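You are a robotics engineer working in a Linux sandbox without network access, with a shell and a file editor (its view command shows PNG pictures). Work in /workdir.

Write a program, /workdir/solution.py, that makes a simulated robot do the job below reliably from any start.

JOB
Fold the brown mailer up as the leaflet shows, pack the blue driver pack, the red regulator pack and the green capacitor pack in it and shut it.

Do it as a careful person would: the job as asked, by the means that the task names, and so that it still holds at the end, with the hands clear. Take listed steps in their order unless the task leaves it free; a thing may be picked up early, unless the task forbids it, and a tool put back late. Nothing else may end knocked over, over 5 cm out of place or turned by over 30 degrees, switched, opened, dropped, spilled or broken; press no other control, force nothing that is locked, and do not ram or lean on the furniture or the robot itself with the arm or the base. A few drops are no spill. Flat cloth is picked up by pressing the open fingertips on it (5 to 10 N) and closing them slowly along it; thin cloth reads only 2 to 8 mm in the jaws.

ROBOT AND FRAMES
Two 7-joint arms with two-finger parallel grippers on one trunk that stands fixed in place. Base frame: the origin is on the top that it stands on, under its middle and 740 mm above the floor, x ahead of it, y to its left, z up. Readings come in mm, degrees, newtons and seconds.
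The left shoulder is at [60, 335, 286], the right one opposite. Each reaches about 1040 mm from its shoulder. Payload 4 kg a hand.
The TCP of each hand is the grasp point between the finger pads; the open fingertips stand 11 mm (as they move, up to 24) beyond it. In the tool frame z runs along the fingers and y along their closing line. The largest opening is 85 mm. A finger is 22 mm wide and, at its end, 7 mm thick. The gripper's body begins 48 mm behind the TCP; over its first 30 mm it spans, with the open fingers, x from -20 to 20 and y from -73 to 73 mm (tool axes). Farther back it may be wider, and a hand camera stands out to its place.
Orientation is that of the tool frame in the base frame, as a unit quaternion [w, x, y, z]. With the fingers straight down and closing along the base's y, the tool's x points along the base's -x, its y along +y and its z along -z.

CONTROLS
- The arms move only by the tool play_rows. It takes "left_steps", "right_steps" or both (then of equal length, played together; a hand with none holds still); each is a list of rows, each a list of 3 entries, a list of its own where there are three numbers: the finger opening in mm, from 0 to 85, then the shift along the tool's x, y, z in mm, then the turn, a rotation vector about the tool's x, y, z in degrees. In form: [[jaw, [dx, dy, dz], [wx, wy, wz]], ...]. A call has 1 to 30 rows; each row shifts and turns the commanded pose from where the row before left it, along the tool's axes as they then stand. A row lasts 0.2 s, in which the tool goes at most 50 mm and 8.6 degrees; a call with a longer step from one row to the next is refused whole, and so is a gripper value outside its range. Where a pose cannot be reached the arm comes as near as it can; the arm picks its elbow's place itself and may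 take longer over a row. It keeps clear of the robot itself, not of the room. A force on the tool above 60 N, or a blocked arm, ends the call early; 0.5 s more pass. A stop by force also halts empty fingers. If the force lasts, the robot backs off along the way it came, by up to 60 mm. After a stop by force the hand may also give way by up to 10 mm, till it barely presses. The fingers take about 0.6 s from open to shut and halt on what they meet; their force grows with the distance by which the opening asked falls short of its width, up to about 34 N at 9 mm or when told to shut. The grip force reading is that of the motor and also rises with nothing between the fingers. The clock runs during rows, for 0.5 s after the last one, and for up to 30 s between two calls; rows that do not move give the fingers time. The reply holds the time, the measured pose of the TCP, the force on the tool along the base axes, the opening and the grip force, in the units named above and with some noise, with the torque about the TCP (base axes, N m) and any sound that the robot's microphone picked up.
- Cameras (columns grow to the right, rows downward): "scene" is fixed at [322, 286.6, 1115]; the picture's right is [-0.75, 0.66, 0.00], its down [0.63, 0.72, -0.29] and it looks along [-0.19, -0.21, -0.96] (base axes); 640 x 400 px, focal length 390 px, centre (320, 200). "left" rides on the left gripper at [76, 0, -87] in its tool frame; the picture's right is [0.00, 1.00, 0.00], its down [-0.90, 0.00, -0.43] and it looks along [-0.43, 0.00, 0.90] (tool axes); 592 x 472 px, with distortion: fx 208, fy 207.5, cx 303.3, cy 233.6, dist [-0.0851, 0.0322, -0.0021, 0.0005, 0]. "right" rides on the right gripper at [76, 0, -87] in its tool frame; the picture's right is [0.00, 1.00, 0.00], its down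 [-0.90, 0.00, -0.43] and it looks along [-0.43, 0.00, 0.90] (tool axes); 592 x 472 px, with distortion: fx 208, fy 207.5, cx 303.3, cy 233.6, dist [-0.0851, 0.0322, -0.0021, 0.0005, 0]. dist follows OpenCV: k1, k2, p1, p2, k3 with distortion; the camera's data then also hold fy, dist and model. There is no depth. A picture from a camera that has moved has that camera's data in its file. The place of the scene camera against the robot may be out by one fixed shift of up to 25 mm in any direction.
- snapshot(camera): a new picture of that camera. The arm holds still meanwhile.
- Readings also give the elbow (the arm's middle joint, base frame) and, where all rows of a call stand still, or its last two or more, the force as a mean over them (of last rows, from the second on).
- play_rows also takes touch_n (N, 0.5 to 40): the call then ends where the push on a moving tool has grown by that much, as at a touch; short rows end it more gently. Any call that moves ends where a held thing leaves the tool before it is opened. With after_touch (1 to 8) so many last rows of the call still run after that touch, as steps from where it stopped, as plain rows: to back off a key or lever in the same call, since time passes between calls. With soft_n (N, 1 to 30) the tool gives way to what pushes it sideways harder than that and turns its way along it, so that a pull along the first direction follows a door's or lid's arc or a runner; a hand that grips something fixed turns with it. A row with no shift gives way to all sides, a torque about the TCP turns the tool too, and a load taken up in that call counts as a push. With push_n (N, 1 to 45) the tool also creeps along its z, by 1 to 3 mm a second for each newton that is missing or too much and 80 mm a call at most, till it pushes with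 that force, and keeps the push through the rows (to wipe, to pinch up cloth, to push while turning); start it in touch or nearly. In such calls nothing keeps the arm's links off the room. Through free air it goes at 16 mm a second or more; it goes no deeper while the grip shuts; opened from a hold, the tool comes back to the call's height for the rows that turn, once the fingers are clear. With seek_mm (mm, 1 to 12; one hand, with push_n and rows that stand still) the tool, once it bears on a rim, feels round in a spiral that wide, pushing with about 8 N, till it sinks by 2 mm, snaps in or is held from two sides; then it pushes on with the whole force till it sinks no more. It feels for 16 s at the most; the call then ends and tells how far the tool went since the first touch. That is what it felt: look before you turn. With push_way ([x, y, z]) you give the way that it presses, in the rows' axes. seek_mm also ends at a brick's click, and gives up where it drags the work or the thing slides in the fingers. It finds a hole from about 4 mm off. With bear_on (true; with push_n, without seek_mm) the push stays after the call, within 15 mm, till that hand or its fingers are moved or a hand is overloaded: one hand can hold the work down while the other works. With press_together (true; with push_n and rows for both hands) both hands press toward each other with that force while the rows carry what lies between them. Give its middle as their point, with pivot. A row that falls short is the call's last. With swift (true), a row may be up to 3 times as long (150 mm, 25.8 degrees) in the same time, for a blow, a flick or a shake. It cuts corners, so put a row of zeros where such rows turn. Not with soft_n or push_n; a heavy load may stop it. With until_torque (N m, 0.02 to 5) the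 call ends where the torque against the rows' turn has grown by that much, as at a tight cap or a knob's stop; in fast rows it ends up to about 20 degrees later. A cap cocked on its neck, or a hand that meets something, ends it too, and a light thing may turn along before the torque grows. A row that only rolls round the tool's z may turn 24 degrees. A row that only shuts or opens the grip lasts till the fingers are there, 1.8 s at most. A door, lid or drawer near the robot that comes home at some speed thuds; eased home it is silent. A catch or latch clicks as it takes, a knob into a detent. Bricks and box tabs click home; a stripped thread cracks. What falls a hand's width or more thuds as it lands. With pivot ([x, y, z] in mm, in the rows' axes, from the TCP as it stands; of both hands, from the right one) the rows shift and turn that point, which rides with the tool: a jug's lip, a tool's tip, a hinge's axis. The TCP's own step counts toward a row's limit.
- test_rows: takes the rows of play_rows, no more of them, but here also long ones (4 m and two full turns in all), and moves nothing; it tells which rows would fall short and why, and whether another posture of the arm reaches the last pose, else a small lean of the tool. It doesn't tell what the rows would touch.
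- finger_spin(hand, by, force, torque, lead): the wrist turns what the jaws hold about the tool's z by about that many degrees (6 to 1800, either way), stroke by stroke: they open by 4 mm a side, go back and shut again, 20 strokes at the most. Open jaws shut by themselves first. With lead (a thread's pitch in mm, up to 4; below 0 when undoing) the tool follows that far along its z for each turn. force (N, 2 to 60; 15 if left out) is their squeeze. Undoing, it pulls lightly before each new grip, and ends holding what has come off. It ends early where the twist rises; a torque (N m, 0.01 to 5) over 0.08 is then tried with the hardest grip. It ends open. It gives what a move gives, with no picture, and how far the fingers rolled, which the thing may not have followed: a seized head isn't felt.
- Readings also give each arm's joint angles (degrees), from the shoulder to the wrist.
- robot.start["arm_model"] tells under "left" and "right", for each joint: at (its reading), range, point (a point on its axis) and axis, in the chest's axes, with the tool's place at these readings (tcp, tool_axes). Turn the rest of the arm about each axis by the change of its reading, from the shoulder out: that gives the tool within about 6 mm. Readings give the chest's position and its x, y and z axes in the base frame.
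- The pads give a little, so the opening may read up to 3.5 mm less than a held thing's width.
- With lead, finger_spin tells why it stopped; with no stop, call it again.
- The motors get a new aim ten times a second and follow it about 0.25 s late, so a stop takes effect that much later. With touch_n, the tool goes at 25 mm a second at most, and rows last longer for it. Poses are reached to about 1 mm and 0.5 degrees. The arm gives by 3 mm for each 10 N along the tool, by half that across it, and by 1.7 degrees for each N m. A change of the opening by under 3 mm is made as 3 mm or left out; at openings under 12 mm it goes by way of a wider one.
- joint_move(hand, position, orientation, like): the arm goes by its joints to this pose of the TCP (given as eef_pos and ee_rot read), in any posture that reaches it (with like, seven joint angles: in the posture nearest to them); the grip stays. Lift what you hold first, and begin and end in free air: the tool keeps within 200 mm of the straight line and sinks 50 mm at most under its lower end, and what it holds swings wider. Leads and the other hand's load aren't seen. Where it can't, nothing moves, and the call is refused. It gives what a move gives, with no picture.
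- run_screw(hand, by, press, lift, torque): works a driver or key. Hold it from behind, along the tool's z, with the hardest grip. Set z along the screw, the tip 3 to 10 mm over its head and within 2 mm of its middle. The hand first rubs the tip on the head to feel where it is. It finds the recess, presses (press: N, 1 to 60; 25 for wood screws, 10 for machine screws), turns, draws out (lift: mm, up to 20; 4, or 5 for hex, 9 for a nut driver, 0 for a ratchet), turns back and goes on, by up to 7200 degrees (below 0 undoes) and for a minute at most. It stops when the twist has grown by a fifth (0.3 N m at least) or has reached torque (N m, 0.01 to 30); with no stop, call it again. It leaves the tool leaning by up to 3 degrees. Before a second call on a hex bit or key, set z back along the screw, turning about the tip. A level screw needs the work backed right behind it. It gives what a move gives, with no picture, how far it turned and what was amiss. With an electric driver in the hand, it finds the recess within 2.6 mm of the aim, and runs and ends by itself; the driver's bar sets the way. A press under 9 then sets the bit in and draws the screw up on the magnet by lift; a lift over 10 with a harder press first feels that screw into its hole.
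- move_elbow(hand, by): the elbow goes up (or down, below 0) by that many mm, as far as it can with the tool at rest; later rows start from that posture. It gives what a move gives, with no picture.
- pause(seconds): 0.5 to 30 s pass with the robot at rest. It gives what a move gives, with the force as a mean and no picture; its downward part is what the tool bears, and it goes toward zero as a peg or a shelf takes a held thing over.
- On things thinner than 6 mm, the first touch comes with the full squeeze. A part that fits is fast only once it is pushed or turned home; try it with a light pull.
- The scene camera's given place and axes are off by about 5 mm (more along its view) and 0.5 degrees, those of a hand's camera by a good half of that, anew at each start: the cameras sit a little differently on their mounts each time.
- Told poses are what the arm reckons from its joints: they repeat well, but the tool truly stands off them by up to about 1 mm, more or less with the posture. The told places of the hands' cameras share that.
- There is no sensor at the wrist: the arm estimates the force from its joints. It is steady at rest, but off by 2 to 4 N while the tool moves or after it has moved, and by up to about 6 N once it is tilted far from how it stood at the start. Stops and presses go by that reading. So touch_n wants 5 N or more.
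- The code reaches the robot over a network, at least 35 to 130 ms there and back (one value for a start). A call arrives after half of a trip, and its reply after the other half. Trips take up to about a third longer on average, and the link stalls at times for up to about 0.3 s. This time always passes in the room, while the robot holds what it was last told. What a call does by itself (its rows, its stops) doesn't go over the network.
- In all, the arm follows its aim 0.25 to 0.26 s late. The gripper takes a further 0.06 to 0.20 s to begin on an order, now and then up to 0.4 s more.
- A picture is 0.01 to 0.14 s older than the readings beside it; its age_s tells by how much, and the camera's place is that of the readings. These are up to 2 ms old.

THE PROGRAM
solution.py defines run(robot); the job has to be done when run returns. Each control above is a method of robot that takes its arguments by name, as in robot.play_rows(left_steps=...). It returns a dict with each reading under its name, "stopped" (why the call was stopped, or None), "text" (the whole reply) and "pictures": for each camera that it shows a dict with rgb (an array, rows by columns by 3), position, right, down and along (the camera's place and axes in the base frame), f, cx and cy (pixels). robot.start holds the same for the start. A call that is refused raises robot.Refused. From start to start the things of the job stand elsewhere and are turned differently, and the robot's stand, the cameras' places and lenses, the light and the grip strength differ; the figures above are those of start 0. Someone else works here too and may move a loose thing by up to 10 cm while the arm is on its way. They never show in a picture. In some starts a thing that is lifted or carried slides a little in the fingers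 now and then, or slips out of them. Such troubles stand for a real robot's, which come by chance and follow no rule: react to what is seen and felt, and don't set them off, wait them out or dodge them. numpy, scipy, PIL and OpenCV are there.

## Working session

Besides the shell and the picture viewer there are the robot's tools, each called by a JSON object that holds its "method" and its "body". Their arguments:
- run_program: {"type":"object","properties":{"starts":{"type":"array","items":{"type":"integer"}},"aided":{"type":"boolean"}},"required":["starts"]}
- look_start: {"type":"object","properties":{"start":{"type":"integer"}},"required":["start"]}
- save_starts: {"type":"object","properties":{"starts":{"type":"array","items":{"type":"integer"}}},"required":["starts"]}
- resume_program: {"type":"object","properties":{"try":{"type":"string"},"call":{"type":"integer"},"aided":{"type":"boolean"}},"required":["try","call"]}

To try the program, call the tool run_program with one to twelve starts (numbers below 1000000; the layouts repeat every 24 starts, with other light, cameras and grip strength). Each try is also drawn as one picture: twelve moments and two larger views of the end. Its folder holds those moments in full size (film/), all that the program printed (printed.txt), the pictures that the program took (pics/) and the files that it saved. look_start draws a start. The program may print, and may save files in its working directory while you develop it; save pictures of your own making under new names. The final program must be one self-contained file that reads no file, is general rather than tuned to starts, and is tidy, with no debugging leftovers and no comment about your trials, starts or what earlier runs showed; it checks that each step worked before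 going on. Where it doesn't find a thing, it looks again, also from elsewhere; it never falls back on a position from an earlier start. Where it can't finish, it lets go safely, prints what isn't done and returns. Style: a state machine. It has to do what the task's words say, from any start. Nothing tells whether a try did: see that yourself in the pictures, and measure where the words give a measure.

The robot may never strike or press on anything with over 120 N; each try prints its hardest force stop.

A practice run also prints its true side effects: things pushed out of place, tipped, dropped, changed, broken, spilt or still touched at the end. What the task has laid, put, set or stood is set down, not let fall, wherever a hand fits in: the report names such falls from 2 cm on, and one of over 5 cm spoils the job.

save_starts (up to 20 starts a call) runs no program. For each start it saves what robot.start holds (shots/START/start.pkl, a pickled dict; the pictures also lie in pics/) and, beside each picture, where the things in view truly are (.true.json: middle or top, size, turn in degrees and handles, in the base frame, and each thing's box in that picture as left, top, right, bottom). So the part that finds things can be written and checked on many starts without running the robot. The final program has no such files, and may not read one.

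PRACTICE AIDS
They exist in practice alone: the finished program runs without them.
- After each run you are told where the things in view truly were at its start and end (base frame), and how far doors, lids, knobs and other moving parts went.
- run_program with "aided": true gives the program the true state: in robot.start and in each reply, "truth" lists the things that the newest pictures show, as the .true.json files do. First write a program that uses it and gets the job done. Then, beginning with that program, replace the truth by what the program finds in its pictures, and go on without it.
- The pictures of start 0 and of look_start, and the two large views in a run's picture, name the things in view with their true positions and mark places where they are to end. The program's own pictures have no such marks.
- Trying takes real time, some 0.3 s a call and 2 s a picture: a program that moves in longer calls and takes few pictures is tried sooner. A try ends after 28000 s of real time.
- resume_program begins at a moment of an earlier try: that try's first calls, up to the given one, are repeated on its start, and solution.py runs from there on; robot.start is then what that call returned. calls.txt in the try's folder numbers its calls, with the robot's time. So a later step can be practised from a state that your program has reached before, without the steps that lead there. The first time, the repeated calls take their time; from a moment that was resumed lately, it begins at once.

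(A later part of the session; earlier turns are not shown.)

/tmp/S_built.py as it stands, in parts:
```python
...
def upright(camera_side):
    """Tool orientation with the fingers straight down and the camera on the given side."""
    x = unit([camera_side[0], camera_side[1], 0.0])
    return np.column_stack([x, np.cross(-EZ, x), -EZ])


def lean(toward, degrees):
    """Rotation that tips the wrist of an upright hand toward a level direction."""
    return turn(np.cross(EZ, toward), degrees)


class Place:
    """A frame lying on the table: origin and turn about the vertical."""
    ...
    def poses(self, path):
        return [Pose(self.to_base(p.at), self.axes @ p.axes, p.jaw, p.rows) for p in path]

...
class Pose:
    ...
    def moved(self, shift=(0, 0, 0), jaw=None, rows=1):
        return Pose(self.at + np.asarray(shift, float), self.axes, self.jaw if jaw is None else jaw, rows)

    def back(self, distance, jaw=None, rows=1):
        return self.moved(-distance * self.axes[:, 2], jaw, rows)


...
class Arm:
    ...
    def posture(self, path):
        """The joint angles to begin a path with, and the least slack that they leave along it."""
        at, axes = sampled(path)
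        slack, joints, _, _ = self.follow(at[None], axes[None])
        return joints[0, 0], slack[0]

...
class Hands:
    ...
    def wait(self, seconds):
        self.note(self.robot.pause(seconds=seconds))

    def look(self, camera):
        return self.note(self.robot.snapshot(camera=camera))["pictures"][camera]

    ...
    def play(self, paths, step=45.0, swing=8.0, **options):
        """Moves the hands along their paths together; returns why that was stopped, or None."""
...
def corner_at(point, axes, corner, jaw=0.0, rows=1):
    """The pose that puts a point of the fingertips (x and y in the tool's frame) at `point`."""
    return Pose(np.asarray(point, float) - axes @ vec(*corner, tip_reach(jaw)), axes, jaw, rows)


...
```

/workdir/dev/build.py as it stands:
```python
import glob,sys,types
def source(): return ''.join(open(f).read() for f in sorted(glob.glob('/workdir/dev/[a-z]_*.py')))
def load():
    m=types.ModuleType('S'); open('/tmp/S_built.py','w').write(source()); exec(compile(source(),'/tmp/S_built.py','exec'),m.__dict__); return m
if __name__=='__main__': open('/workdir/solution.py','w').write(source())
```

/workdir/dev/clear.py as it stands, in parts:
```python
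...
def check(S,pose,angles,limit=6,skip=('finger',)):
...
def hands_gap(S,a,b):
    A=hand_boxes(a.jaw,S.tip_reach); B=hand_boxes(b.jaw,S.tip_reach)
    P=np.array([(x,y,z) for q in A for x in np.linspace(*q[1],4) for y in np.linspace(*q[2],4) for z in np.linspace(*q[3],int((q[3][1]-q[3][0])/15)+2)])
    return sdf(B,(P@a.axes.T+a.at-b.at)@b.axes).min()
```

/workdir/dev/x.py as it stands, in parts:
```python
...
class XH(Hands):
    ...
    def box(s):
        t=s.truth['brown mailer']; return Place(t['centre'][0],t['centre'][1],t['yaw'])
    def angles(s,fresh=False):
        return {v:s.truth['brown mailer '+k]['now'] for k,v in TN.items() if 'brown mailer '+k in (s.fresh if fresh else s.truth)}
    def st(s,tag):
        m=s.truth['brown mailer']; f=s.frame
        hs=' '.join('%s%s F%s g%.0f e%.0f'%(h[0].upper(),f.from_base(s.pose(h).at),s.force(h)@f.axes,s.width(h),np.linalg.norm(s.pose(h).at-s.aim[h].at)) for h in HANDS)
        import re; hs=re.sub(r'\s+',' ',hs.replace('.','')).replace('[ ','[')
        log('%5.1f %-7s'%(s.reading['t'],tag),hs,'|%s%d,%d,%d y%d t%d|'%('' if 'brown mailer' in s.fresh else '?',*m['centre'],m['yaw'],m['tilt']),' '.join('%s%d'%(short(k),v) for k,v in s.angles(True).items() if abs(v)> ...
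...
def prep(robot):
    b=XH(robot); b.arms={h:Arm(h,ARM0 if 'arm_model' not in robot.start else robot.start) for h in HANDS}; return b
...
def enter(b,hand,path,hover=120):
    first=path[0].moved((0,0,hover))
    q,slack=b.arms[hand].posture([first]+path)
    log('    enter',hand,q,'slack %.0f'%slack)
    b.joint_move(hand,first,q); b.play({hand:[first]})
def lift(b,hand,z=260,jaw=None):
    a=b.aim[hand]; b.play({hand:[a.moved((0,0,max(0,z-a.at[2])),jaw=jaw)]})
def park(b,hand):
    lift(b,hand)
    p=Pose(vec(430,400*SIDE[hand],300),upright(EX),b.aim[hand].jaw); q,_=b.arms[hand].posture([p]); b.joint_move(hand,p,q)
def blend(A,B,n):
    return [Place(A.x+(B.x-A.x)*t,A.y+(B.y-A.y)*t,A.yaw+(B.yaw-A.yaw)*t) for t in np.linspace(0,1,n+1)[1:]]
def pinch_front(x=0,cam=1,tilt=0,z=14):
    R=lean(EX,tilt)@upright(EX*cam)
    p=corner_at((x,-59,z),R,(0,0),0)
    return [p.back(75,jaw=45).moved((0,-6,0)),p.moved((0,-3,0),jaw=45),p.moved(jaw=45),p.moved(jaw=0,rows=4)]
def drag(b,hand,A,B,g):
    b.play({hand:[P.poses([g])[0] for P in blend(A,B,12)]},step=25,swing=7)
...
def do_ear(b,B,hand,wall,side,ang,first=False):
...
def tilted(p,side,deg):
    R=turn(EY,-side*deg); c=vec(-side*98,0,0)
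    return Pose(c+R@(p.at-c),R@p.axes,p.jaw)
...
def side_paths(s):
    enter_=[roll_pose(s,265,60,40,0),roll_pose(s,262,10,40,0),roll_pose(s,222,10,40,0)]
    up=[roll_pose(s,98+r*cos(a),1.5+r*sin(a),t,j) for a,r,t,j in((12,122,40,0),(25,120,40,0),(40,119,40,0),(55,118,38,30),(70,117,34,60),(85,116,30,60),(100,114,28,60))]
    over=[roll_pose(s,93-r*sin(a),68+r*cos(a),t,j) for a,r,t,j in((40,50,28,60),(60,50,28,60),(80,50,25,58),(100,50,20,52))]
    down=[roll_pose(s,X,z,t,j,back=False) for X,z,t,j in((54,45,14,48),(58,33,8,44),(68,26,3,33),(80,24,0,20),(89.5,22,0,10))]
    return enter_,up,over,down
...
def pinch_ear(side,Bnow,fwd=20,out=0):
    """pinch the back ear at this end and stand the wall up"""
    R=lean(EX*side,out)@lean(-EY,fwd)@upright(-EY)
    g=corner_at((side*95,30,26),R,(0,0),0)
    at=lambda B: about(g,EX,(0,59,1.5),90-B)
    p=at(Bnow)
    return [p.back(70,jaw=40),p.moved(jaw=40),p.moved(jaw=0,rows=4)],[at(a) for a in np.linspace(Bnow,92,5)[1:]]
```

```bash
cd /workdir; sed -i 's/(0,59,1.5),90-B)/(0,59,1.5),B-90)/; s/g=corner_at((side\*95,30,26)/g=corner_at((side*95,28,30)/' dev/x.py
cat > tmp/t.py <<'EOF'
import sys; sys.path.insert(0,'/workdir/dev')
from x import *
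import clear
A=Place(254,100,30); B=Place(255,-100,150); arms={h:Arm(h,ARM0) for h in HANDS}
ang={'front':80,'back':63,'lid':-12,('front ear',1):90,('back ear',1):88}
for fwd,out in ((12,0),(20,0),(20,-15)):
  a,u=pinch_ear(1,63,fwd,out)
  print(arms['left'].posture(B.poses(a+u)))
  for p,Bk in zip(a+u,(63,63,63,70,77,85,92)): print(p.at,clear.check(S,p,{**ang,'back':Bk},8))
  E,U,O,D=side_paths(-1)
  print([round(clear.hands_gap(S,p,u[-1])) for p in O+D])
EOF
python3 tmp/t.py
```

```text
(array([  99.,   40.,   23.,   88.,   -5.,   66., -137.]), np.float64(33.85746526237625))
[ 95.  69. 132.] []
[95. 51. 64.] []
[95. 51. 64.] ['finger/back ear+1 -3', 'link/back ear+1 1']
[95. 43. 63.] ['finger/back ear+1 -3', 'link/back ear+1 1']
[95. 35. 60.] ['finger/back ear+1 -3', 'link/back ear+1 1']
[95. 28. 57.] ['finger/back ear+1 -3', 'link/back ear+1 1']
[95. 21. 52.] ['finger/back ear+1 -3', 'link/back ear+1 1']
[88, 74, 65, 58, 53, 49, 49, 52, 58]
(array([  82.,   32.,    0.,   97.,    5.,   56., -145.]), np.float64(29.15658761933946))
[ 95.  56. 134.] []
[95. 47. 65.] []
[95. 47. 65.] ['finger/back ear+1 -3', 'link/back ear+1 2']
[95. 39. 63.] ['finger/back ear+1 -3', 'link/back ear+1 2']
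[95. 32. 60.] ['finger/back ear+1 -3', 'link/back ear+1 2']
[95. 25. 56.] ['finger/back ear+1 -3', 'link/back ear+1 2']
[95. 18. 51.] ['link/front ear+1 5', 'finger/back ear+1 -3', 'link/back ear+1 2']
[88, 75, 65, 58, 53, 48, 49, 52, 58]
(array([  73.,   40.,    0.,   84.,   -5.,   70., -137.]), np.float64(38.31968570050731))
[ 72.  54. 132.] []
[89. 47. 64.] []
[89. 47. 64.] ['finger/back ear+1 -5', 'link/back ear+1 3']
[89. 39. 62.] ['finger/back ear+1 -5', 'link/back ear+1 3']
[89. 32. 59.] ['finger/back ear+1 -5', 'link/back ear+1 3']
[89. 25. 55.] ['finger/back ear+1 -5', 'link/back ear+1 3']
[89. 18. 50.] ['link/front ear+1 6', 'finger/back ear+1 -5', 'link/back ear+1 3']
[63, 54, 39, 29, 25, 22, 21, 14, 17]
```

```bash
cd /workdir; cat >> dev/x.py <<'EOF'
def let_go(b,hand,jaw=40,d=80):
    a=b.aim[hand]; b.play({hand:[a.moved(jaw=jaw,rows=3),a.back(d,jaw=jaw)]})
def do_side(b,B,holder,worker,s,g,looks=(6,10,13),press=0):
    E,U,O,D=side_paths(s)
    lift(b,worker,200)
    enter(b,worker,B.poses(E+U+O+D),hover=80)
    b.play({holder:B.poses([tilted(g,s,8)])},step=5,swing=2); b.st('tilt')
    b.play({worker:B.poses(E)},step=20); b.st('under')
    b.play({holder:B.poses([g.moved((0,0,-1-press))])},step=5,swing=2); b.st('down')
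    b.play({worker:B.poses(U[:-1])},step=15); b.st('up')
    for i,p in enumerate(U[-1:]+O+D,6):
        b.play({worker:B.poses([p])},step=12); b.st('r%d'%i)
        if i in looks: b.look(holder)
    b.play({worker:B.poses([D[-1].moved(jaw=0,rows=4)])}); b.st('pinch'); b.look(holder)
EOF
cat > solution.py <<'EOF'
import sys; sys.path.insert(0,'/workdir/dev')
from x import *
def run(robot):
    b=prep(robot); b.look('scene'); A=b.frame=b.box()
    for h in HANDS: b.aim[h]=b.aim[h].moved(jaw=0)
    park(b,'left'); let_go(b,'right'); lift(b,'right',160)
    g=pinch_front(0,1,0); B=Place(255,-100,150)
    enter(b,'right',A.poses(g)+[P.poses(g[-1:])[0] for P in blend(A,B,8)],hover=40)
    b.play({'right':A.poses(g)}); b.st('pinch')
    drag(b,'right',A,B,g[-1]); b.frame=B; let_go(b,'right'); park(b,'right'); b.look('scene'); b.st('dragged')
    B=b.frame=b.box(); g=pinch_front(60,-1,20)
    enter(b,'left',B.poses(g),hover=40); b.play({'left':B.poses(g)}); b.look('left'); b.st('pinch'); ang=b.angles()
    do_ear(b,B,'right','back',-1,ang,True)
    do_ear(b,B,'right','front',-1,ang); lift(b,'right',200); let_go(b,'left'); lift(b,'left',200); b.look('left'); b.look('scene'); b.st('ears')
    B=b.frame=b.box(); a,u=pinch_ear(1,b.angles()['back'])
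    enter(b,'left',B.poses(a+u),hover=40); b.look('left'); b.play({'left':B.poses(a)}); b.st('earpinch')
    b.play({'left':B.poses(u)},step=6,swing=3); b.st('upright')
    do_side(b,B,'left','right',-1,u[-1],press=3)
    let_go(b,'right'); b.look('right'); b.look('scene'); b.st('end')
EOF
```

```text
(no output)
```

{"method": "resume_program", "body": {"try": "021_start17", "call": 91, "aided": true}}

```text
start 17: the program ran to its end; ended at 330 s after 68 calls; force stops 0; side effects: spares box right back ear is still touched; picture: runs/023_start17/film.png
truly, at the start (base frame, mm): brown mailer middle [248.0, -1.0, 2.0], turned 77.0 degrees; blue driver pack middle [242.0, -440.0, 11.0], turned -122.0 degrees; brown mailer inside top [244.0, 0.0, 3.0], turned 77.0 degrees; red regulator pack middle [369.0, 340.0, 11.0], turned -89.0 degrees; green capacitor pack middle [194.0, -334.0, 11.0], turned -9.0 degrees; brown mailer right front ear middle [365.0, 96.0, 2.0], turned to -0.0 degrees (shut 90.0, open 0.0); brown mailer left front ear middle [309.0, -140.0, 2.0], turned to -0.0 degrees (shut 90.0, open 0.0); brown mailer left inner wall middle [201.0, -201.0, 2.0], turned to 0.0 degrees (shut 90.0, open 0.0); brown mailer left wall top middle [209.0, -165.0, 2.0], turned to 0.0 degrees (shut 90.0, open 0.0); brown mailer front wall middle [338.0, -22.0, 2.0], turned to 0.0 degrees (shut 90.0, open 0.0); brown mailer left outer wall middle [218.0, -130.0, 2.0], turned to -0.0 degrees (shut 90.0, open 0.0); brown mailer right wall top middle [287.0, 163.0, 2.0], turned to 0.0 degrees (shut 90.0, open 0.0); brown mailer right outer wall middle [278.0, 127.0, 2.0], turned to -0.0 degrees (shut 90.0, open 0.0); brown mailer right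 inner wall middle [295.0, 199.0, 2.0], turned to 0.0 degrees (shut 90.0, open 0.0); brown mailer left back ear middle [131.0, -98.0, 2.0], turned to 0.0 degrees (shut 90.0, open 0.0)
truly, at the end (base frame, mm): brown mailer middle [255.0, -100.0, 2.0], turned 150.0 degrees; blue driver pack middle [242.0, -440.0, 11.0], turned -122.0 degrees; brown mailer inside top [253.0, -104.0, 3.0], turned 150.0 degrees; red regulator pack middle [369.0, 340.0, 11.0], turned -89.0 degrees; green capacitor pack middle [194.0, -334.0, 11.0], turned -9.0 degrees; brown mailer right back ear middle [157.0, -79.0, 33.0], turned to 89.5 degrees (shut 90.0, open 0.0); brown mailer left inner wall middle [352.0, -157.0, 77.0], turned to 69.4 degrees (shut 90.0, open 0.0); brown mailer right front ear middle [187.0, -15.0, 37.0], turned to 74.1 degrees (shut 90.0, open 0.0); brown mailer right outer wall middle [141.0, -33.0, 2.0], turned to 0.5 degrees (shut 90.0, open 0.0); brown mailer left lid wing middle [317.0, -216.0, 125.0], turned to -1.5 degrees (shut 90.0, open 0.0); brown mailer left wall top middle [376.0, -172.0, 57.0], turned to 28.6 degrees (shut 90.0, open 0.0); brown mailer right wall top middle [110.0, -15.0, 2.0], turned to 0.5 degrees (shut 90.0, open 0.0); brown mailer right lid wing middle [124.0, -102.0, 125.0], turned to 0.4 degrees (shut 90.0, open 0.0); brown mailer left front ear middle [357.0, -116.0, 38.0], turned to 87.3 degrees (shut 90.0, open 0.0); brown mailer left outer wall middle [358.0, -161.0, 28.0], turned to 51.4 degrees (shut 90.0, open 0.0); brown mailer left back ear middle [321.0, -176.0, 33.0], turned to 88.1 degrees (shut 90.0, open 0.0)
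truly, parts that move: brown mailer right front ear turns from 90 (shut) to 0 (open) degrees: -0 at the start, -0 to 90.3 on the way, 74.1 at the end; brown mailer left front ear turns from 90 (shut) to 0 (open) degrees: -0 at the start, -1 to 155.3 on the way, 87.3 at the end; brown mailer left inner wall turns from 90 (shut) to 0 (open) degrees: 0 at the start, 0 to 123.8 on the way, 69.4 at the end; brown mailer left wall top turns from 90 (shut) to 0 (open) degrees: 0 at the start, 0 to 57.6 on the way, 28.6 at the end; brown mailer front wall turns from 90 (shut) to 0 (open) degrees: 0 at the start, 0 to 91.3 on the way, 81.1 at the end; brown mailer left outer wall turns from 90 (shut) to 0 (open) degrees: -0 at the start, -0 to 90.4 on the way, 51.4 at the end; brown mailer right wall top turns from 90 (shut) to 0 (open) degrees: 0 at the start, 0 to 0.5 on the way, 0.5 at the end; brown mailer right outer wall turns from 90 (shut) to 0 (open) degrees: -0 at the start, -0 to 6.8 on the way, 0.5 at the end
```

```bash
cd /workdir; cat $(ls -d runs/*|tail -1)/log.txt
```

```text
    enter right [ 59.  27.  -0. 102.  -0.  51. -29.] slack 45
224.2 pinch   L[302 172 300] F[-0 0 -0] g0 e0 R[-0 -59 39] F[0 1 1] g3 e1 |254,101,2 y30 t0| F89 B63 L-12 fe--1 fe+90 be+85
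243.0 dragged L[99 -520 300] F[0 -0 -0] g0 e0 R[-302 172 300] F[-0 -0 2] g40 e0 |257,-100,2 y150 t0| L-12 T1 fe--1
    enter left [ 78.  14.   0. 131.  36.  26. -79.] slack 21
252.8 pinch   L[69 -59 37] F[3 0 2] g3 e1 R[-300 173 300] F[-0 0 2] g40 e0 |255,-99,2 y150 t0| F89 B63 L-12 fe--1 fe+74 be+85
    enter right [ -4.  40.  -0.  94. -12.  85. -19.] slack 32
258.0 back in L[69 -59 37] F[2 -1 1] g3 e1 R[-148 113 38] F[2 -1 0] g0 e1 |255,-99,2 y150 t0| F90 B64 fe+74 be+85
259.6 e0      L[69 -59 37] F[1 -2 -1] g3 e1 R[-141 45 57] F[-1 2 1] g0 e1 |256,-98,3 y151 t1| F91 B79 fe--1 be-42 fe+74 be+85
261.0 e3      L[70 -59 37] F[4 -1 -0] g3 e1 R[-98 29 57] F[-0 0 1] g0 e1 |254,-99,2 y150 t0| F90 B75 fe--1 be-115 fe+74 be+85
262.0 e5      L[69 -59 37] F[1 -1 -0] g3 e1 R[-74 41 51] F[-1 -0 1] g0 e1 |254,-99,2 y150 t0| F89 B62 L-12 fe--1 be-150 fe+74 be+85
266.6 held    L[69 -59 36] F[2 -0 0] g3 e1 R[-74 41 51] F[-1 -0 1] g0 e1 |254,-99,2 y150 t0| F90 B58 L-12 fe--1 be-148 fe+74 be+85
268.5 out     L[69 -59 37] F[2 0 2] g3 e1 R[-175 16 114] F[1 0 0] g0 e1 |255,-98,2 y150 t0| F90 B59 fe--1 be-84 fe+74 be+85
271.1 front in L[69 -59 37] F[2 0 2] g3 e1 R[-140 -85 62] F[1 0 1] g0 e1 |255,-98,2 y150 t0| F90 B59 fe--1 be-84 fe+74 be+85
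272.6 e0      L[69 -58 37] F[3 0 1] g3 e1 R[-133 -33 63] F[1 -1 -0] g0 e0 |253,-99,2 y149 t0| F90 B60 fe-49 be-84 fe+74 be+85
274.0 e3      L[69 -59 37] F[2 -1 0] g3 e1 R[-95 -18 62] F[-2 0 -0] g0 e1 |255,-98,2 y150 t0| F89 B60 fe-112 be-84 fe+74 be+85
275.0 e5      L[69 -59 37] F[2 -2 1] g3 e1 R[-72 -32 63] F[-1 1 -0] g0 e0 |255,-98,2 y150 t0| F89 B60 fe-155 be-84 fe+74 be+85
279.6 held    L[69 -59 37] F[1 -3 2] g3 e1 R[-72 -31 63] F[-1 1 0] g0 e0 |255,-98,2 y150 t0| F89 B60 fe-154 be-84 fe+74 be+85
281.4 out     L[69 -59 37] F[1 -2 2] g3 e1 R[-148 -21 131] F[0 0 1] g0 e1 |255,-98,2 y150 t0| F90 B60 fe-89 be-84 fe+74 be+85
285.7 ears    L[97 -60 200] F[-0 -2 -1] g40 e1 R[-147 -21 200] F[-0 0 0] g0 e1 |255,-98,2 y150 t0| F80 fe-89 be-84 fe+74 be+85
    enter left [  83.   30.    0.   92.    6.   64. -146.] slack 28
294.4 earpinch L[95 49 66] F[2 -0 -0] g3 e1 R[-150 -20 200] F[-0 0 0] g0 e1 |254,-99,2 y150 t0| F80 B61 L-12 fe-89 be-84 fe+74 be+89
297.4 upright L[96 18 52] F[1 0 2] g3 e1 R[-150 -20 200] F[-0 0 0] g0 e1 |254,-101,2 y149 t1| F80 B91 L-12 fe-89 be-84 fe+74 be+88
    enter right [ -0.  54.  -0.  63. -19.  98.  64.] slack 19
306.6 tilt    L[102 18 52] F[1 -2 1] g3 e1 R[-286 -8 153] F[0 -0 1] g0 e0 |253,-100,15 y148 t8| F80 B91 L-12 be-84 fe+74 be+88 o+6
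309.2 under   L[102 18 52] F[1 -2 1] g3 e1 R[-243 -9 24] F[1 1 1] g0 e1 |253,-100,15 y148 t8| F80 B91 L-12 fe+74 be+88 o+6
310.6 down    L[96 18 51] F[1 -1 9] g3 e4 R[-243 -9 24] F[-0 0 0] g0 e1 |254,-101,2 y148 t0| F80 B92 L-12 o-8 t-6 i-5 fe+74 be+88 o+0
314.0 up      L[95 19 51] F[-0 -2 7] g3 e4 R[-150 -8 115] F[-0 0 -0] g60 e1 |254,-101,2 y149 t0| B92 fe-89 be-89 o-81 t-5 i-5 fe+74 be+89 o+0
315.2 r6      L[95 19 51] F[0 -2 8] g3 e4 R[-121 -7 113] F[-2 -1 0] g60 e1 |254,-101,2 y149 t0| B92 fe-89 be-89 o-86 t-15 i-14 w-0 fe+74 be+89 o+0
316.4 r7      L[95 19 51] F[-0 -2 7] g3 e4 R[-103 -9 106] F[-1 -1 2] g61 e1 |254,-100,2 y150 t0| B92 fe-89 be-89 o-86 t-32 i-15 w--1 fe+74 be+89 o+0
317.4 r8      L[95 19 51] F[0 -1 8] g3 e4 R[-92 -8 92] F[-2 0 3] g61 e1 |254,-100,2 y149 t0| B92 fe-90 be-90 o-90 t-38 i-26 w--3 fe+74 be+89 o+0
318.4 r9      L[95 19 51] F[-0 -0 8] g3 e4 R[-85 -8 80] F[-2 1 3] g58 e1 |254,-100,2 y150 t0| B91 fe-91 be-90 o-90 t-43 i-46 w--2 fe+74 be+89 o+0
319.7 r10     L[95 19 52] F[1 1 9] g3 e5 R[-81 -8 69] F[-1 -1 3] g53 e2 |254,-100,2 y150 t0| F80 fe-91 be-89 o-90 t-44 i-66 w--1 fe+74 be+89 o+0
321.1 r11     L[94 19 52] F[0 1 9] g3 e5 R[-82 -8 61] F[1 -2 2] g49 e1 |254,-100,2 y150 t0| F80 B91 fe-91 be-90 o-90 t-44 i-80 fe+74 be+89 o+0
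322.5 r12     L[94 19 52] F[0 1 9] g3 e5 R[-82 -8 52] F[0 1 2] g44 e1 |254,-100,2 y150 t0| F80 B91 fe-91 be-89 o-90 t-45 i-93 fe+74 be+89 o+0
323.8 r13     L[94 19 52] F[1 1 8] g3 e5 R[-85 -8 49] F[1 -1 2] g33 e1 |254,-99,2 y150 t0| F80 B91 fe-91 be-89 o-90 t-44 i-107 fe+74 be+90
325.2 r14     L[94 19 52] F[-0 0 9] g3 e5 R[-90 -8 48] F[0 1 0] g21 e1 |255,-99,2 y150 t0| F80 B91 fe-90 be-89 o-90 t-44 i-120 fe+74 be+90
326.5 r15     L[94 18 51] F[0 0 12] g3 e4 R[-94 -8 47] F[-1 0 1] g12 e1 |255,-99,2 y150 t0| F80 B91 fe-90 be-90 o-90 t-52 i-123 fe+74 be+89
328.1 pinch   L[94 19 51] F[0 0 7] g3 e4 R[-95 -8 47] F[-2 -1 1] g9 e1 |255,-99,2 y150 t0| F81 B91 fe-90 be-89 o-90 t-57 i-122 fe+74 be+90
330.1 end     L[94 19 51] F[1 -1 8] g3 e4 R[-94 -8 127] F[-1 -0 -1] g40 e1 |255,-100,2 y150 t0| fe-87 be-88 o-51 t-28 i-69 w--1 fe+74 be+89
```

```bash
cd /workdir; ls runs; grep -h -E "F1[2-6][0-9]" runs/0{0,1}*/log.txt | cut -c1-200 | head -30; grep -l -i "14[01]" runs/00*/printed.txt runs/01*/printed.txt
```

```text
002_start1
004_start15
005_start15
006_start15
007_start15
008_start15
009_start15
010_start15
011_start0
012_start0
013_start17
014_start17
015_start17
016_start17
017_start17
018_start17
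019_start17
020_start17
021_start17
022_start17
023_start17
 46.1 139     L[9 36 26] F[6 2 36] g0 e8 R[-24 -45 52] F[-1 -3 6] g0 e2 |248,-1,2 y77 t0| F135 fe--1 fe+-1
 53.8 held    L[9 36 26] F[6 2 36] g0 e8 R[-24 -44 51] F[-1 -2 5] g0 e2 |248,-1,2 y77 t0| F136 fe--3 fe+-3
```

```bash
cd /workdir; ls runs/023*/pics | tail -22; python3 - <<'EOF'
import cv2,glob,numpy as np
f=sorted(glob.glob('runs/023*/pics/*left.png'))[-4:]+sorted(glob.glob('runs/023*/pics/*right.png'))[-1:]
im=[cv2.imread(x) for x in f]; im.append(cv2.resize(cv2.imread(sorted(glob.glob('runs/023*/pics/*scene.png'))[-1])[:, 70:570],(592,472)))
cv2.imwrite('tmp/a.png',cv2.resize(np.vstack([np.hstack(im[:3]),np.hstack(im[3:])]),None,fx=.8,fy=.8,interpolation=cv2.INTER_AREA)); print(f)
EOF
```

```text
141_scene.json
141_scene.png
145_left.json
145_left.png
167_left.json
167_left.png
168_scene.json
168_scene.png
171_left.json
171_left.png
183_left.json
183_left.png
188_left.json
188_left.png
193_left.json
193_left.png
197_left.json
197_left.png
199_right.json
199_right.png
200_scene.json
200_scene.png
['runs/023_start17/pics/183_left.png', 'runs/023_start17/pics/188_left.png', 'runs/023_start17/pics/193_left.png', 'runs/023_start17/pics/197_left.png', 'runs/023_start17/pics/199_right.png']
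```

View /workdir/tmp/a.png

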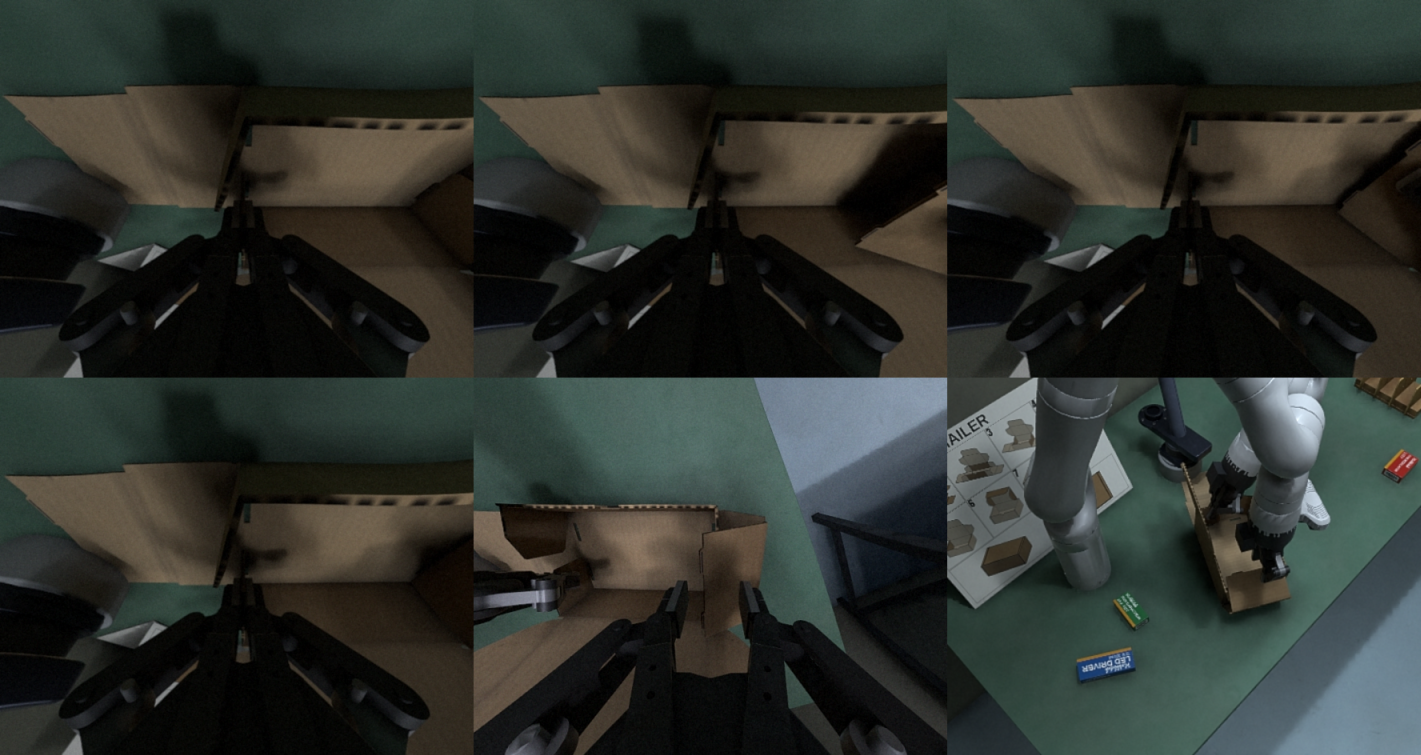

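```bash
cd /workdir
cat >> dev/x.py <<'EOF'
def t_hold(side,depth=5,th=12):
    R=lean(-EY,th)@upright(EX*side); sy=-np.sign(R[:,1]@EY)
    P=lambda Y,z,rows=1: corner_at((side*91,Y,z),R,(0,sy*42.5),85,rows)
    return [P(-82,110),P(-82,54),P(-60.5,52,3),P(-60.5,47-depth,3)]
EOF
cat > tmp/t.py <<'EOF'
import sys; sys.path.insert(0,'/workdir/dev')
from x import *
import clear
B=Place(255,-100,150); arms={h:Arm(h,ARM0) for h in HANDS}
ang={'front':80,'back':91,'lid':-12,('front ear',1):90,('back ear',1):88}
T=t_hold(1); print(arms['left'].posture(B.poses(T)))
a,u=pinch_ear(-1,60); print(arms['right'].posture(B.poses(a+u)))
for p,F in zip(T,(80,80,90,90)): print(p.at,clear.check(S,p,{**ang,'front':F},8),round(clear.hands_gap(S,p,u[-1])))
E,U,O,D=side_paths(-1)
print([round(clear.hands_gap(S,p,T[-1])) for p in O+D])
g=pinch_front(45,-1,20);print([round(clear.hands_gap(S,p,g[-1])) for p in a+u],[clear.check(S,p,{**ang,'front':89},8) for p in g])
EOF
python3 tmp/t.py; grep -n snapshot runs/023*/calls.txt | tail -12
```

```text
(array([ 32.,  24., -36., 122.,   8.,  32., 139.]), np.float64(32.49561958765793))
(array([ 20.,   8.,  -0., 138., -15.,  26.,  52.]), np.float64(5.195055573925629))
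[ 91. -43. 129.] [] 85
[ 91. -43.  73.] [] 68
[ 91. -21.  71.] ['finger/front 0', 'finger/front ear+1 0', 'finger/back ear+1 4'] 66
[ 91. -21.  61.] ['finger/front 0', 'finger/front ear+1 0', 'finger/back ear+1 -5'] 65
[90, 79, 70, 64, 61, 58, 55, 57, 63]
[74, 54, 54, 47, 41, 24, 22] [[], ['link/front 3'], ['link/front 3'], ['finger/bottom 7', 'finger/front -2', 'link/front -3']]
92:92 207.6 s snapshot
105:105 243.1 s snapshot
109:109 252.9 s snapshot
128:128 285.8 s snapshot
129:129 285.9 s snapshot
132:132 291.5 s snapshot
143:143 315.3 s snapshot
148:148 319.8 s snapshot
152:152 323.9 s snapshot
156:156 328.3 s snapshot
158:158 330.2 s snapshot
159:159 330.3 s snapshot
```

```bash
cd /workdir; cat > solution.py <<'EOF'
import sys; sys.path.insert(0,'/workdir/dev')
from x import *
def run(robot):
    b=prep(robot); b.look('left'); b.look('scene'); B=b.frame=b.box()
    b.aim['right']=b.aim['right'].moved(jaw=0)
    g=pinch_front(45,-1,20); s=-1; H,W='left','right'
    b.play({H:B.poses(g)}); b.st('pinch'); g=g[-1]
    E,U,O,D=side_paths(s)
    enter(b,W,B.poses(E+U+O+D),hover=80)
    b.play({H:B.poses([tilted(g,s,8)])},step=5,swing=2); b.st('tilt')
    b.play({W:B.poses(E)},step=20); b.st('under')
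    b.play({H:B.poses([g.moved((0,0,-1))])},step=5,swing=2); b.st('down')
    b.play({W:B.poses(U[:3])},step=15); b.wait(2); b.st('up')
    b.play({W:B.poses([U[1].moved((s*40,0,0)),U[1].moved((s*40,0,120))])}); b.st('off')
    a,u=pinch_ear(s,b.angles().get('back',60),26,8)
    enter(b,W,B.poses(a+u),hover=40); b.play({W:B.poses(a)}); b.st('earpinch')
    b.play({W:B.poses(u)},step=6,swing=3); b.st('upright')
    let_go(b,H); T=t_hold(-s); lift(b,H,160)
    enter(b,H,B.poses(T),hover=40); b.play({H:B.poses(T)},step=20); b.st('T')
    let_go(b,W); b.st('Wfree'); b.look(H); b.look(W)
    b.play({W:B.poses([E[0].moved((0,0,90))])})
    b.play({W:B.poses(E)},step=20); b.st('under')
    b.play({W:B.poses(U[:-1])},step=15); b.st('up')
    for i,p in enumerate(U[-1:]+O+D,6):
        b.play({W:B.poses([p])},step=12); b.st('r%d'%i)
    b.play({W:B.poses([D[-1].moved(jaw=0,rows=4)])}); b.st('pinch'); b.look(W)
    let_go(b,W); b.look(W); b.look('scene'); b.st('end')
EOF
```

```text
(no output)
```

{"method": "resume_program", "body": {"try": "023_start17", "call": 129, "aided": true}}

```text
start 17: the program ran to its end; ended at 365 s after 41 calls; force stops 0; side effects: none; picture: runs/024_start17/film.png
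truly, at the start (base frame, mm): brown mailer middle [248.0, -1.0, 2.0], turned 77.0 degrees; blue driver pack middle [242.0, -440.0, 11.0], turned -122.0 degrees; brown mailer inside top [244.0, 0.0, 3.0], turned 77.0 degrees; red regulator pack middle [369.0, 340.0, 11.0], turned -89.0 degrees; green capacitor pack middle [194.0, -334.0, 11.0], turned -9.0 degrees; brown mailer right front ear middle [365.0, 96.0, 2.0], turned to -0.0 degrees (shut 90.0, open 0.0); brown mailer left front ear middle [309.0, -140.0, 2.0], turned to -0.0 degrees (shut 90.0, open 0.0); brown mailer left inner wall middle [201.0, -201.0, 2.0], turned to 0.0 degrees (shut 90.0, open 0.0); brown mailer left wall top middle [209.0, -165.0, 2.0], turned to 0.0 degrees (shut 90.0, open 0.0); brown mailer front wall middle [338.0, -22.0, 2.0], turned to 0.0 degrees (shut 90.0, open 0.0); brown mailer left outer wall middle [218.0, -130.0, 2.0], turned to -0.0 degrees (shut 90.0, open 0.0); brown mailer right wall top middle [287.0, 163.0, 2.0], turned to 0.0 degrees (shut 90.0, open 0.0); brown mailer right outer wall middle [278.0, 127.0, 2.0], turned to -0.0 degrees (shut 90.0, open 0.0); brown mailer right inner wall middle [295.0, 199.0, 2.0], turned to 0.0 degrees (shut 90.0, open 0.0); brown mailer left back ear middle [131.0, -98.0, 2.0], turned to 0.0 degrees (shut 90.0, open 0.0)
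truly, at the end (base frame, mm): brown mailer middle [191.0, -85.0, 2.0], turned 158.0 degrees; blue driver pack middle [242.0, -440.0, 11.0], turned -122.0 degrees; brown mailer inside top [190.0, -88.0, 3.0], turned 158.0 degrees; red regulator pack middle [369.0, 340.0, 11.0], turned -89.0 degrees; green capacitor pack middle [194.0, -334.0, 11.0], turned -9.0 degrees; brown mailer front wall middle [215.0, -24.0, 34.0], turned to 80.3 degrees (shut 90.0, open 0.0); brown mailer right front ear middle [111.0, -10.0, 38.0], turned to 74.1 degrees (shut 90.0, open 0.0); brown mailer left inner wall middle [379.0, -159.0, 26.0], turned to 0.8 degrees (shut 90.0, open 0.0); brown mailer left wall top middle [346.0, -146.0, 17.0], turned to 0.7 degrees (shut 90.0, open 0.0); brown mailer left front ear middle [294.0, -84.0, 38.0], turned to 88.8 degrees (shut 90.0, open 0.0); brown mailer left back ear middle [265.0, -164.0, 41.0], turned to 82.7 degrees (shut 90.0, open 0.0); brown mailer right back ear middle [84.0, -92.0, 41.0], turned to 85.6 degrees (shut 90.0, open 0.0); brown mailer left outer wall middle [313.0, -133.0, 9.0], turned to 12.8 degrees (shut 90.0, open 0.0); brown mailer back wall middle [165.0, -151.0, 33.0], turned to 68.4 degrees (shut 90.0, open 0.0); brown mailer left lid wing middle [252.0, -233.0, 112.0], turned to 0.0 degrees (shut 90.0, open 0.0); brown mailer right outer wall middle [68.0, -36.0, 2.0], turned to 0.6 degrees (shut 90.0, open 0.0)
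truly, parts that move: brown mailer right front ear turns from 90 (shut) to 0 (open) degrees: -0 at the start, -0 to 90.3 on the way, 74.1 at the end; brown mailer left front ear turns from 90 (shut) to 0 (open) degrees: -0 at the start, -1 to 155.3 on the way, 88.8 at the end; brown mailer left inner wall turns from 90 (shut) to 0 (open) degrees: 0 at the start, 0 to 8.1 on the way, 0.8 at the end; brown mailer left wall top turns from 90 (shut) to 0 (open) degrees: 0 at the start, 0 to 8.9 on the way, 0.7 at the end; brown mailer front wall turns from 90 (shut) to 0 (open) degrees: 0 at the start, 0 to 91.3 on the way, 80.3 at the end; brown mailer left outer wall turns from 90 (shut) to 0 (open) degrees: -0 at the start, -0 to 35.1 on the way, 12.8 at the end; brown mailer right wall top turns from 90 (shut) to 0 (open) degrees: 0 at the start, -1.7 to 1.1 on the way, 1.1 at the end; brown mailer right outer wall turns from 90 (shut) to 0 (open) degrees: -0 at the start, -5.9 to 7.4 on the way, 0.6 at the end
```

```bash
cd /workdir; cat $(ls -d runs/*|tail -1)/log.txt
```

```text
289.6 pinch   L[53 -59 37] F[-1 -1 -1] g3 e1 R[-150 -21 200] F[-0 0 0] g0 e0 |254,-98,2 y150 t0| F89 B61 fe-89 be-84 fe+74 be+85
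    enter right [ -0.  54.  -0.  63. -19.  98.  64.] slack 19
298.5 tilt    L[58 -59 43] F[1 -1 0] g3 e1 R[-286 -8 153] F[1 0 1] g0 e0 |254,-97,16 y150 t8| F89 B61 fe-89 be-84 fe+74 be+85 o+7
301.1 under   L[58 -59 43] F[1 -1 -0] g3 e1 R[-244 -9 23] F[1 -0 0] g0 e1 |254,-97,15 y150 t8| F89 B61 fe-89 fe+74 be+85 o+7
302.5 down    L[53 -59 37] F[1 -2 -0] g3 e1 R[-245 -8 23] F[0 0 -0] g0 e2 |253,-98,2 y150 t0| F89 B62 fe-89 be-84 o-7 t-4 i-3 fe+74 be+85 o+0
307.1 up      L[52 -58 37] F[-0 -1 1] g3 e2 R[-211 -8 91] F[-0 0 -0] g0 e1 |254,-98,2 y150 t0| F89 B62 fe-89 be-84 o-35 t-8 i-7 fe+74 be+85 o+0
308.8 off     L[52 -58 37] F[0 -1 -0] g3 e2 R[-268 -7 185] F[1 1 1] g0 e1 |254,-98,2 y150 t0| F89 B62 fe-89 be-84 o-13 i-0 fe+74 be+85
    enter right [ 21.  12.  -0. 122.  -8.  50.  48.] slack 29
316.2 earpinch L[51 -57 37] F[-2 3 3] g3 e4 R[-98 45 65] F[3 -2 -0] g6 e0 |255,-100,2 y151 t1| F89 B63 fe-88 be-90 o-13 t-0 i-0 fe+74 be+85
319.2 upright L[51 -57 38] F[-2 1 4] g3 e4 R[-97 16 51] F[4 -1 2] g6 e2 |255,-99,3 y151 t1| F90 B92 fe-88 be-90 o-13 t-0 i-0 fe+74 be+85
    enter left [ 26.  19. -43. 119.   5.  39. 140.] slack 31
338.7 T       L[91 -21 63] F[1 -2 6] g86 e2 R[-98 16 51] F[3 1 1] g4 e1 |243,-105,9 y158 t4| F80 B91 fe-88 be-83 o-7 fe+74 be+90 o+-2 t+-1
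340.7 Wfree   L[91 -21 61] F[2 1 1] g85 e0 R[-108 -22 120] F[1 1 1] g40 e1 |243,-106,2 y158 t0| F80 fe-88 be-82 o-11 i-0 fe+74 be+85
345.6 under   L[92 -21 61] F[1 1 1] g85 e1 R[-243 -9 24] F[1 0 1] g0 e1 |243,-106,2 y158 t0| F80 B70 fe-88 be-82 o-11 i-0 fe+74 be+85
349.0 up      L[92 -21 61] F[1 1 1] g85 e1 R[-150 -8 115] F[1 0 -1] g60 e1 |191,-85,2 y158 t0| F80 B68 fe-88 be-82 o-12 t-0 i-0 fe+74 be+85 t+1
350.2 r6      L[92 -21 61] F[2 1 1] g85 e1 R[-120 -8 113] F[0 0 0] g60 e1 |191,-85,2 y158 t0| F80 B68 fe-88 be-82 o-12 t-0 i-0 fe+74 be+85 t+1
351.2 r7      L[91 -21 61] F[2 1 1] g85 e0 R[-103 -8 106] F[-1 0 0] g60 e1 |191,-85,2 y158 t0| F80 B68 fe-88 be-82 o-12 t-0 i-0 fe+74 be+85 t+1
352.3 r8      L[91 -21 61] F[2 1 1] g85 e0 R[-92 -8 92] F[1 1 0] g60 e1 |191,-85,2 y158 t0| F80 B68 fe-88 be-82 o-12 t-0 i-0 fe+74 be+85 t+1
353.3 r9      L[92 -21 61] F[2 1 1] g85 e1 R[-85 -8 79] F[1 -0 1] g60 e1 |191,-85,2 y158 t0| F80 B68 fe-88 be-82 o-12 t-0 i-0 fe+74 be+85 t+1
354.6 r10     L[91 -21 61] F[2 1 1] g85 e0 R[-83 -8 68] F[0 1 0] g52 e1 |191,-85,2 y158 t0| F80 B68 fe-88 be-82 o-12 t-0 i-0 fe+74 be+85 t+1
355.9 r11     L[92 -21 61] F[2 1 1] g85 e1 R[-82 -8 60] F[0 1 1] g48 e1 |191,-85,2 y158 t0| F80 B68 fe-88 be-82 o-12 t-0 i-0 fe+74 be+85 t+1
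357.2 r12     L[92 -21 61] F[2 1 1] g85 e1 R[-83 -8 52] F[0 0 2] g44 e1 |191,-85,2 y158 t0| F80 B68 fe-88 be-82 o-12 t-0 i-0 fe+74 be+85 t+1
358.6 r13     L[91 -21 61] F[2 1 1] g85 e1 R[-85 -8 49] F[-0 0 0] g33 e1 |191,-85,2 y158 t0| F80 B68 fe-88 be-82 o-12 t-0 i-0 fe+74 be+85 t+1
359.9 r14     L[91 -21 61] F[2 1 1] g85 e0 R[-90 -8 49] F[0 1 0] g20 e1 |191,-85,2 y158 t0| F80 B68 fe-88 be-82 o-12 t-0 i-0 fe+74 be+85 t+1
361.2 r15     L[91 -21 61] F[2 1 1] g85 e0 R[-94 -8 47] F[-0 1 0] g10 e1 |191,-85,2 y158 t0| F80 B68 fe-88 be-82 o-12 t-0 i-0 fe+74 be+85 t+1
362.8 pinch   L[91 -21 61] F[2 1 1] g85 e0 R[-94 -8 47] F[-0 1 0] g0 e1 |191,-85,2 y158 t0| F80 B68 fe-88 be-82 o-12 t-0 i-0 fe+74 be+85 t+1
365.0 end     L[92 -21 61] F[2 1 1] g85 e1 R[-94 -7 127] F[0 1 -0] g40 e1 |191,-85,2 y158 t0| F80 B68 fe-88 be-82 o-12 t-0 i-0 fe+74 be+85
```

```bash
cd /workdir; sed -n '130,150p' runs/024*/calls.txt | tr '\n' ';'
```

```text
130 286.1 s snapshot;131 286.2 s snapshot;132 289.6 s play_rows;133 295.8 s joint_move;134 296.6 s play_rows;135 298.5 s play_rows;136 301.1 s play_rows;137 302.5 s play_rows;138 304.5 s play_rows;139 307.1 s pause;140 308.8 s play_rows;141 312.0 s joint_move;142 313.4 s play_rows;143 316.2 s play_rows;144 319.2 s play_rows;145 322.1 s play_rows;146 323.1 s play_rows;147 334.5 s joint_move;148 335.9 s play_rows;149 338.7 s play_rows;150 340.7 s play_rows;
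```

```bash
cd /workdir; cat > solution.py <<'EOF'
import sys; sys.path.insert(0,'/workdir/dev')
from x import *
def run(robot):
    b=prep(robot); b.look('right'); b.look('scene'); B=b.frame=b.box()
    b.aim['right']=b.aim['right'].moved(jaw=0); s=-1; H,W='left','right'
    E,U,O,D=side_paths(s); T=t_hold(-s); lift(b,H,330)
    enter(b,H,B.poses(T),hover=200); b.st('over'); b.play({H:B.poses(T[:1])}); b.play({H:B.poses(T)},step=20); b.st('T')
    let_go(b,W); b.st('Wfree'); b.look(H)
    b.play({W:B.poses([E[0].moved((0,0,90))])})
    b.play({W:B.poses(E)},step=20); b.st('under')
    b.play({W:B.poses(U[:-1])},step=15); b.st('up')
    for i,p in enumerate(U[-1:]+O+D,6):
        b.play({W:B.poses([p])},step=12); b.st('r%d'%i)
    b.play({W:B.poses([D[-1].moved(jaw=0,rows=4)])}); b.st('pinch'); b.look(W)
    let_go(b,W); b.look(W); b.look('scene'); b.st('end')
EOF
```

```text
(no output)
```

{"method": "resume_program", "body": {"try": "024_start17", "call": 146, "aided": true}}

```text
start 17: the program ran to its end; ended at 369 s after 27 calls; force stops 0; side effects: none; picture: runs/025_start17/film.png
truly, at the start (base frame, mm): brown mailer middle [248.0, -1.0, 2.0], turned 77.0 degrees; blue driver pack middle [242.0, -440.0, 11.0], turned -122.0 degrees; brown mailer inside top [244.0, 0.0, 3.0], turned 77.0 degrees; red regulator pack middle [369.0, 340.0, 11.0], turned -89.0 degrees; green capacitor pack middle [194.0, -334.0, 11.0], turned -9.0 degrees; brown mailer right front ear middle [365.0, 96.0, 2.0], turned to -0.0 degrees (shut 90.0, open 0.0); brown mailer left front ear middle [309.0, -140.0, 2.0], turned to -0.0 degrees (shut 90.0, open 0.0); brown mailer left inner wall middle [201.0, -201.0, 2.0], turned to 0.0 degrees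 (shut 90.0, open 0.0); brown mailer left wall top middle [209.0, -165.0, 2.0], turned to 0.0 degrees (shut 90.0, open 0.0); brown mailer front wall middle [338.0, -22.0, 2.0], turned to 0.0 degrees (shut 90.0, open 0.0); brown mailer left outer wall middle [218.0, -130.0, 2.0], turned to -0.0 degrees (shut 90.0, open 0.0); brown mailer right wall top middle [287.0, 163.0, 2.0], turned to 0.0 degrees (shut 90.0, open 0.0); brown mailer right outer wall middle [278.0, 127.0, 2.0], turned to -0.0 degrees (shut 90.0, open 0.0); brown mailer right inner wall middle [295.0, 199.0, 2.0], turned to 0.0 degrees (shut 90.0, open 0.0); brown mailer left back ear middle [131.0, -98.0, 2.0], turned to 0.0 degrees (shut 90.0, open 0.0)
truly, at the end (base frame, mm): brown mailer middle [221.0, -91.0, 2.0], turned 159.0 degrees; blue driver pack middle [242.0, -440.0, 11.0], turned -122.0 degrees; brown mailer inside top [220.0, -95.0, 3.0], turned 159.0 degrees; red regulator pack middle [369.0, 340.0, 11.0], turned -89.0 degrees; green capacitor pack middle [194.0, -334.0, 11.0], turned -9.0 degrees; brown mailer right front ear middle [140.0, -18.0, 38.0], turned to 74.1 degrees (shut 90.0, open 0.0); brown mailer front wall middle [244.0, -31.0, 34.0], turned to 80.0 degrees (shut 90.0, open 0.0); brown mailer right back ear middle [113.0, -101.0, 41.0], turned to 85.6 degrees (shut 90.0, open 0.0); brown mailer left front ear middle [332.0, -91.0, 38.0], turned to 71.2 degrees (shut 90.0, open 0.0); brown mailer left back ear middle [295.0, -171.0, 41.0], turned to 83.8 degrees (shut 90.0, open 0.0); brown mailer right outer wall middle [98.0, -44.0, 2.0], turned to 0.1 degrees (shut 90.0, open 0.0); brown mailer left wall top middle [377.0, -151.0, 18.0], turned to 0.9 degrees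 (shut 90.0, open 0.0); brown mailer left outer wall middle [343.0, -138.0, 10.0], turned to 13.8 degrees (shut 90.0, open 0.0); brown mailer left lid wing middle [283.0, -242.0, 110.0], turned to 0.0 degrees (shut 90.0, open 0.0); brown mailer left inner wall middle [409.0, -164.0, 28.0], turned to 1.0 degrees (shut 90.0, open 0.0); brown mailer back wall middle [195.0, -159.0, 33.0], turned to 66.9 degrees (shut 90.0, open 0.0)
truly, parts that move: brown mailer right front ear turns from 90 (shut) to 0 (open) degrees: -0 at the start, -0 to 74.1 on the way, 74.1 at the end; brown mailer left front ear turns from 90 (shut) to 0 (open) degrees: -0 at the start, -0 to 89.1 on the way, 71.2 at the end; brown mailer left inner wall turns from 90 (shut) to 0 (open) degrees: 0 at the start, 0 to 8.1 on the way, 1 at the end; brown mailer left wall top turns from 90 (shut) to 0 (open) degrees: 0 at the start, 0 to 8.9 on the way, 0.9 at the end; brown mailer front wall turns from 90 (shut) to 0 (open) degrees: 0 at the start, 0 to 90 on the way, 80 at the end; brown mailer left outer wall turns from 90 (shut) to 0 (open) degrees: -0 at the start, -0 to 35.1 on the way, 13.8 at the end; brown mailer right wall top turns from 90 (shut) to 0 (open) degrees: 0 at the start, -1.7 to 0.6 on the way, 0.3 at the end; brown mailer right outer wall turns from 90 (shut) to 0 (open) degrees: -0 at the start, -5.9 to 7.4 on the way, 0.1 at the end
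```

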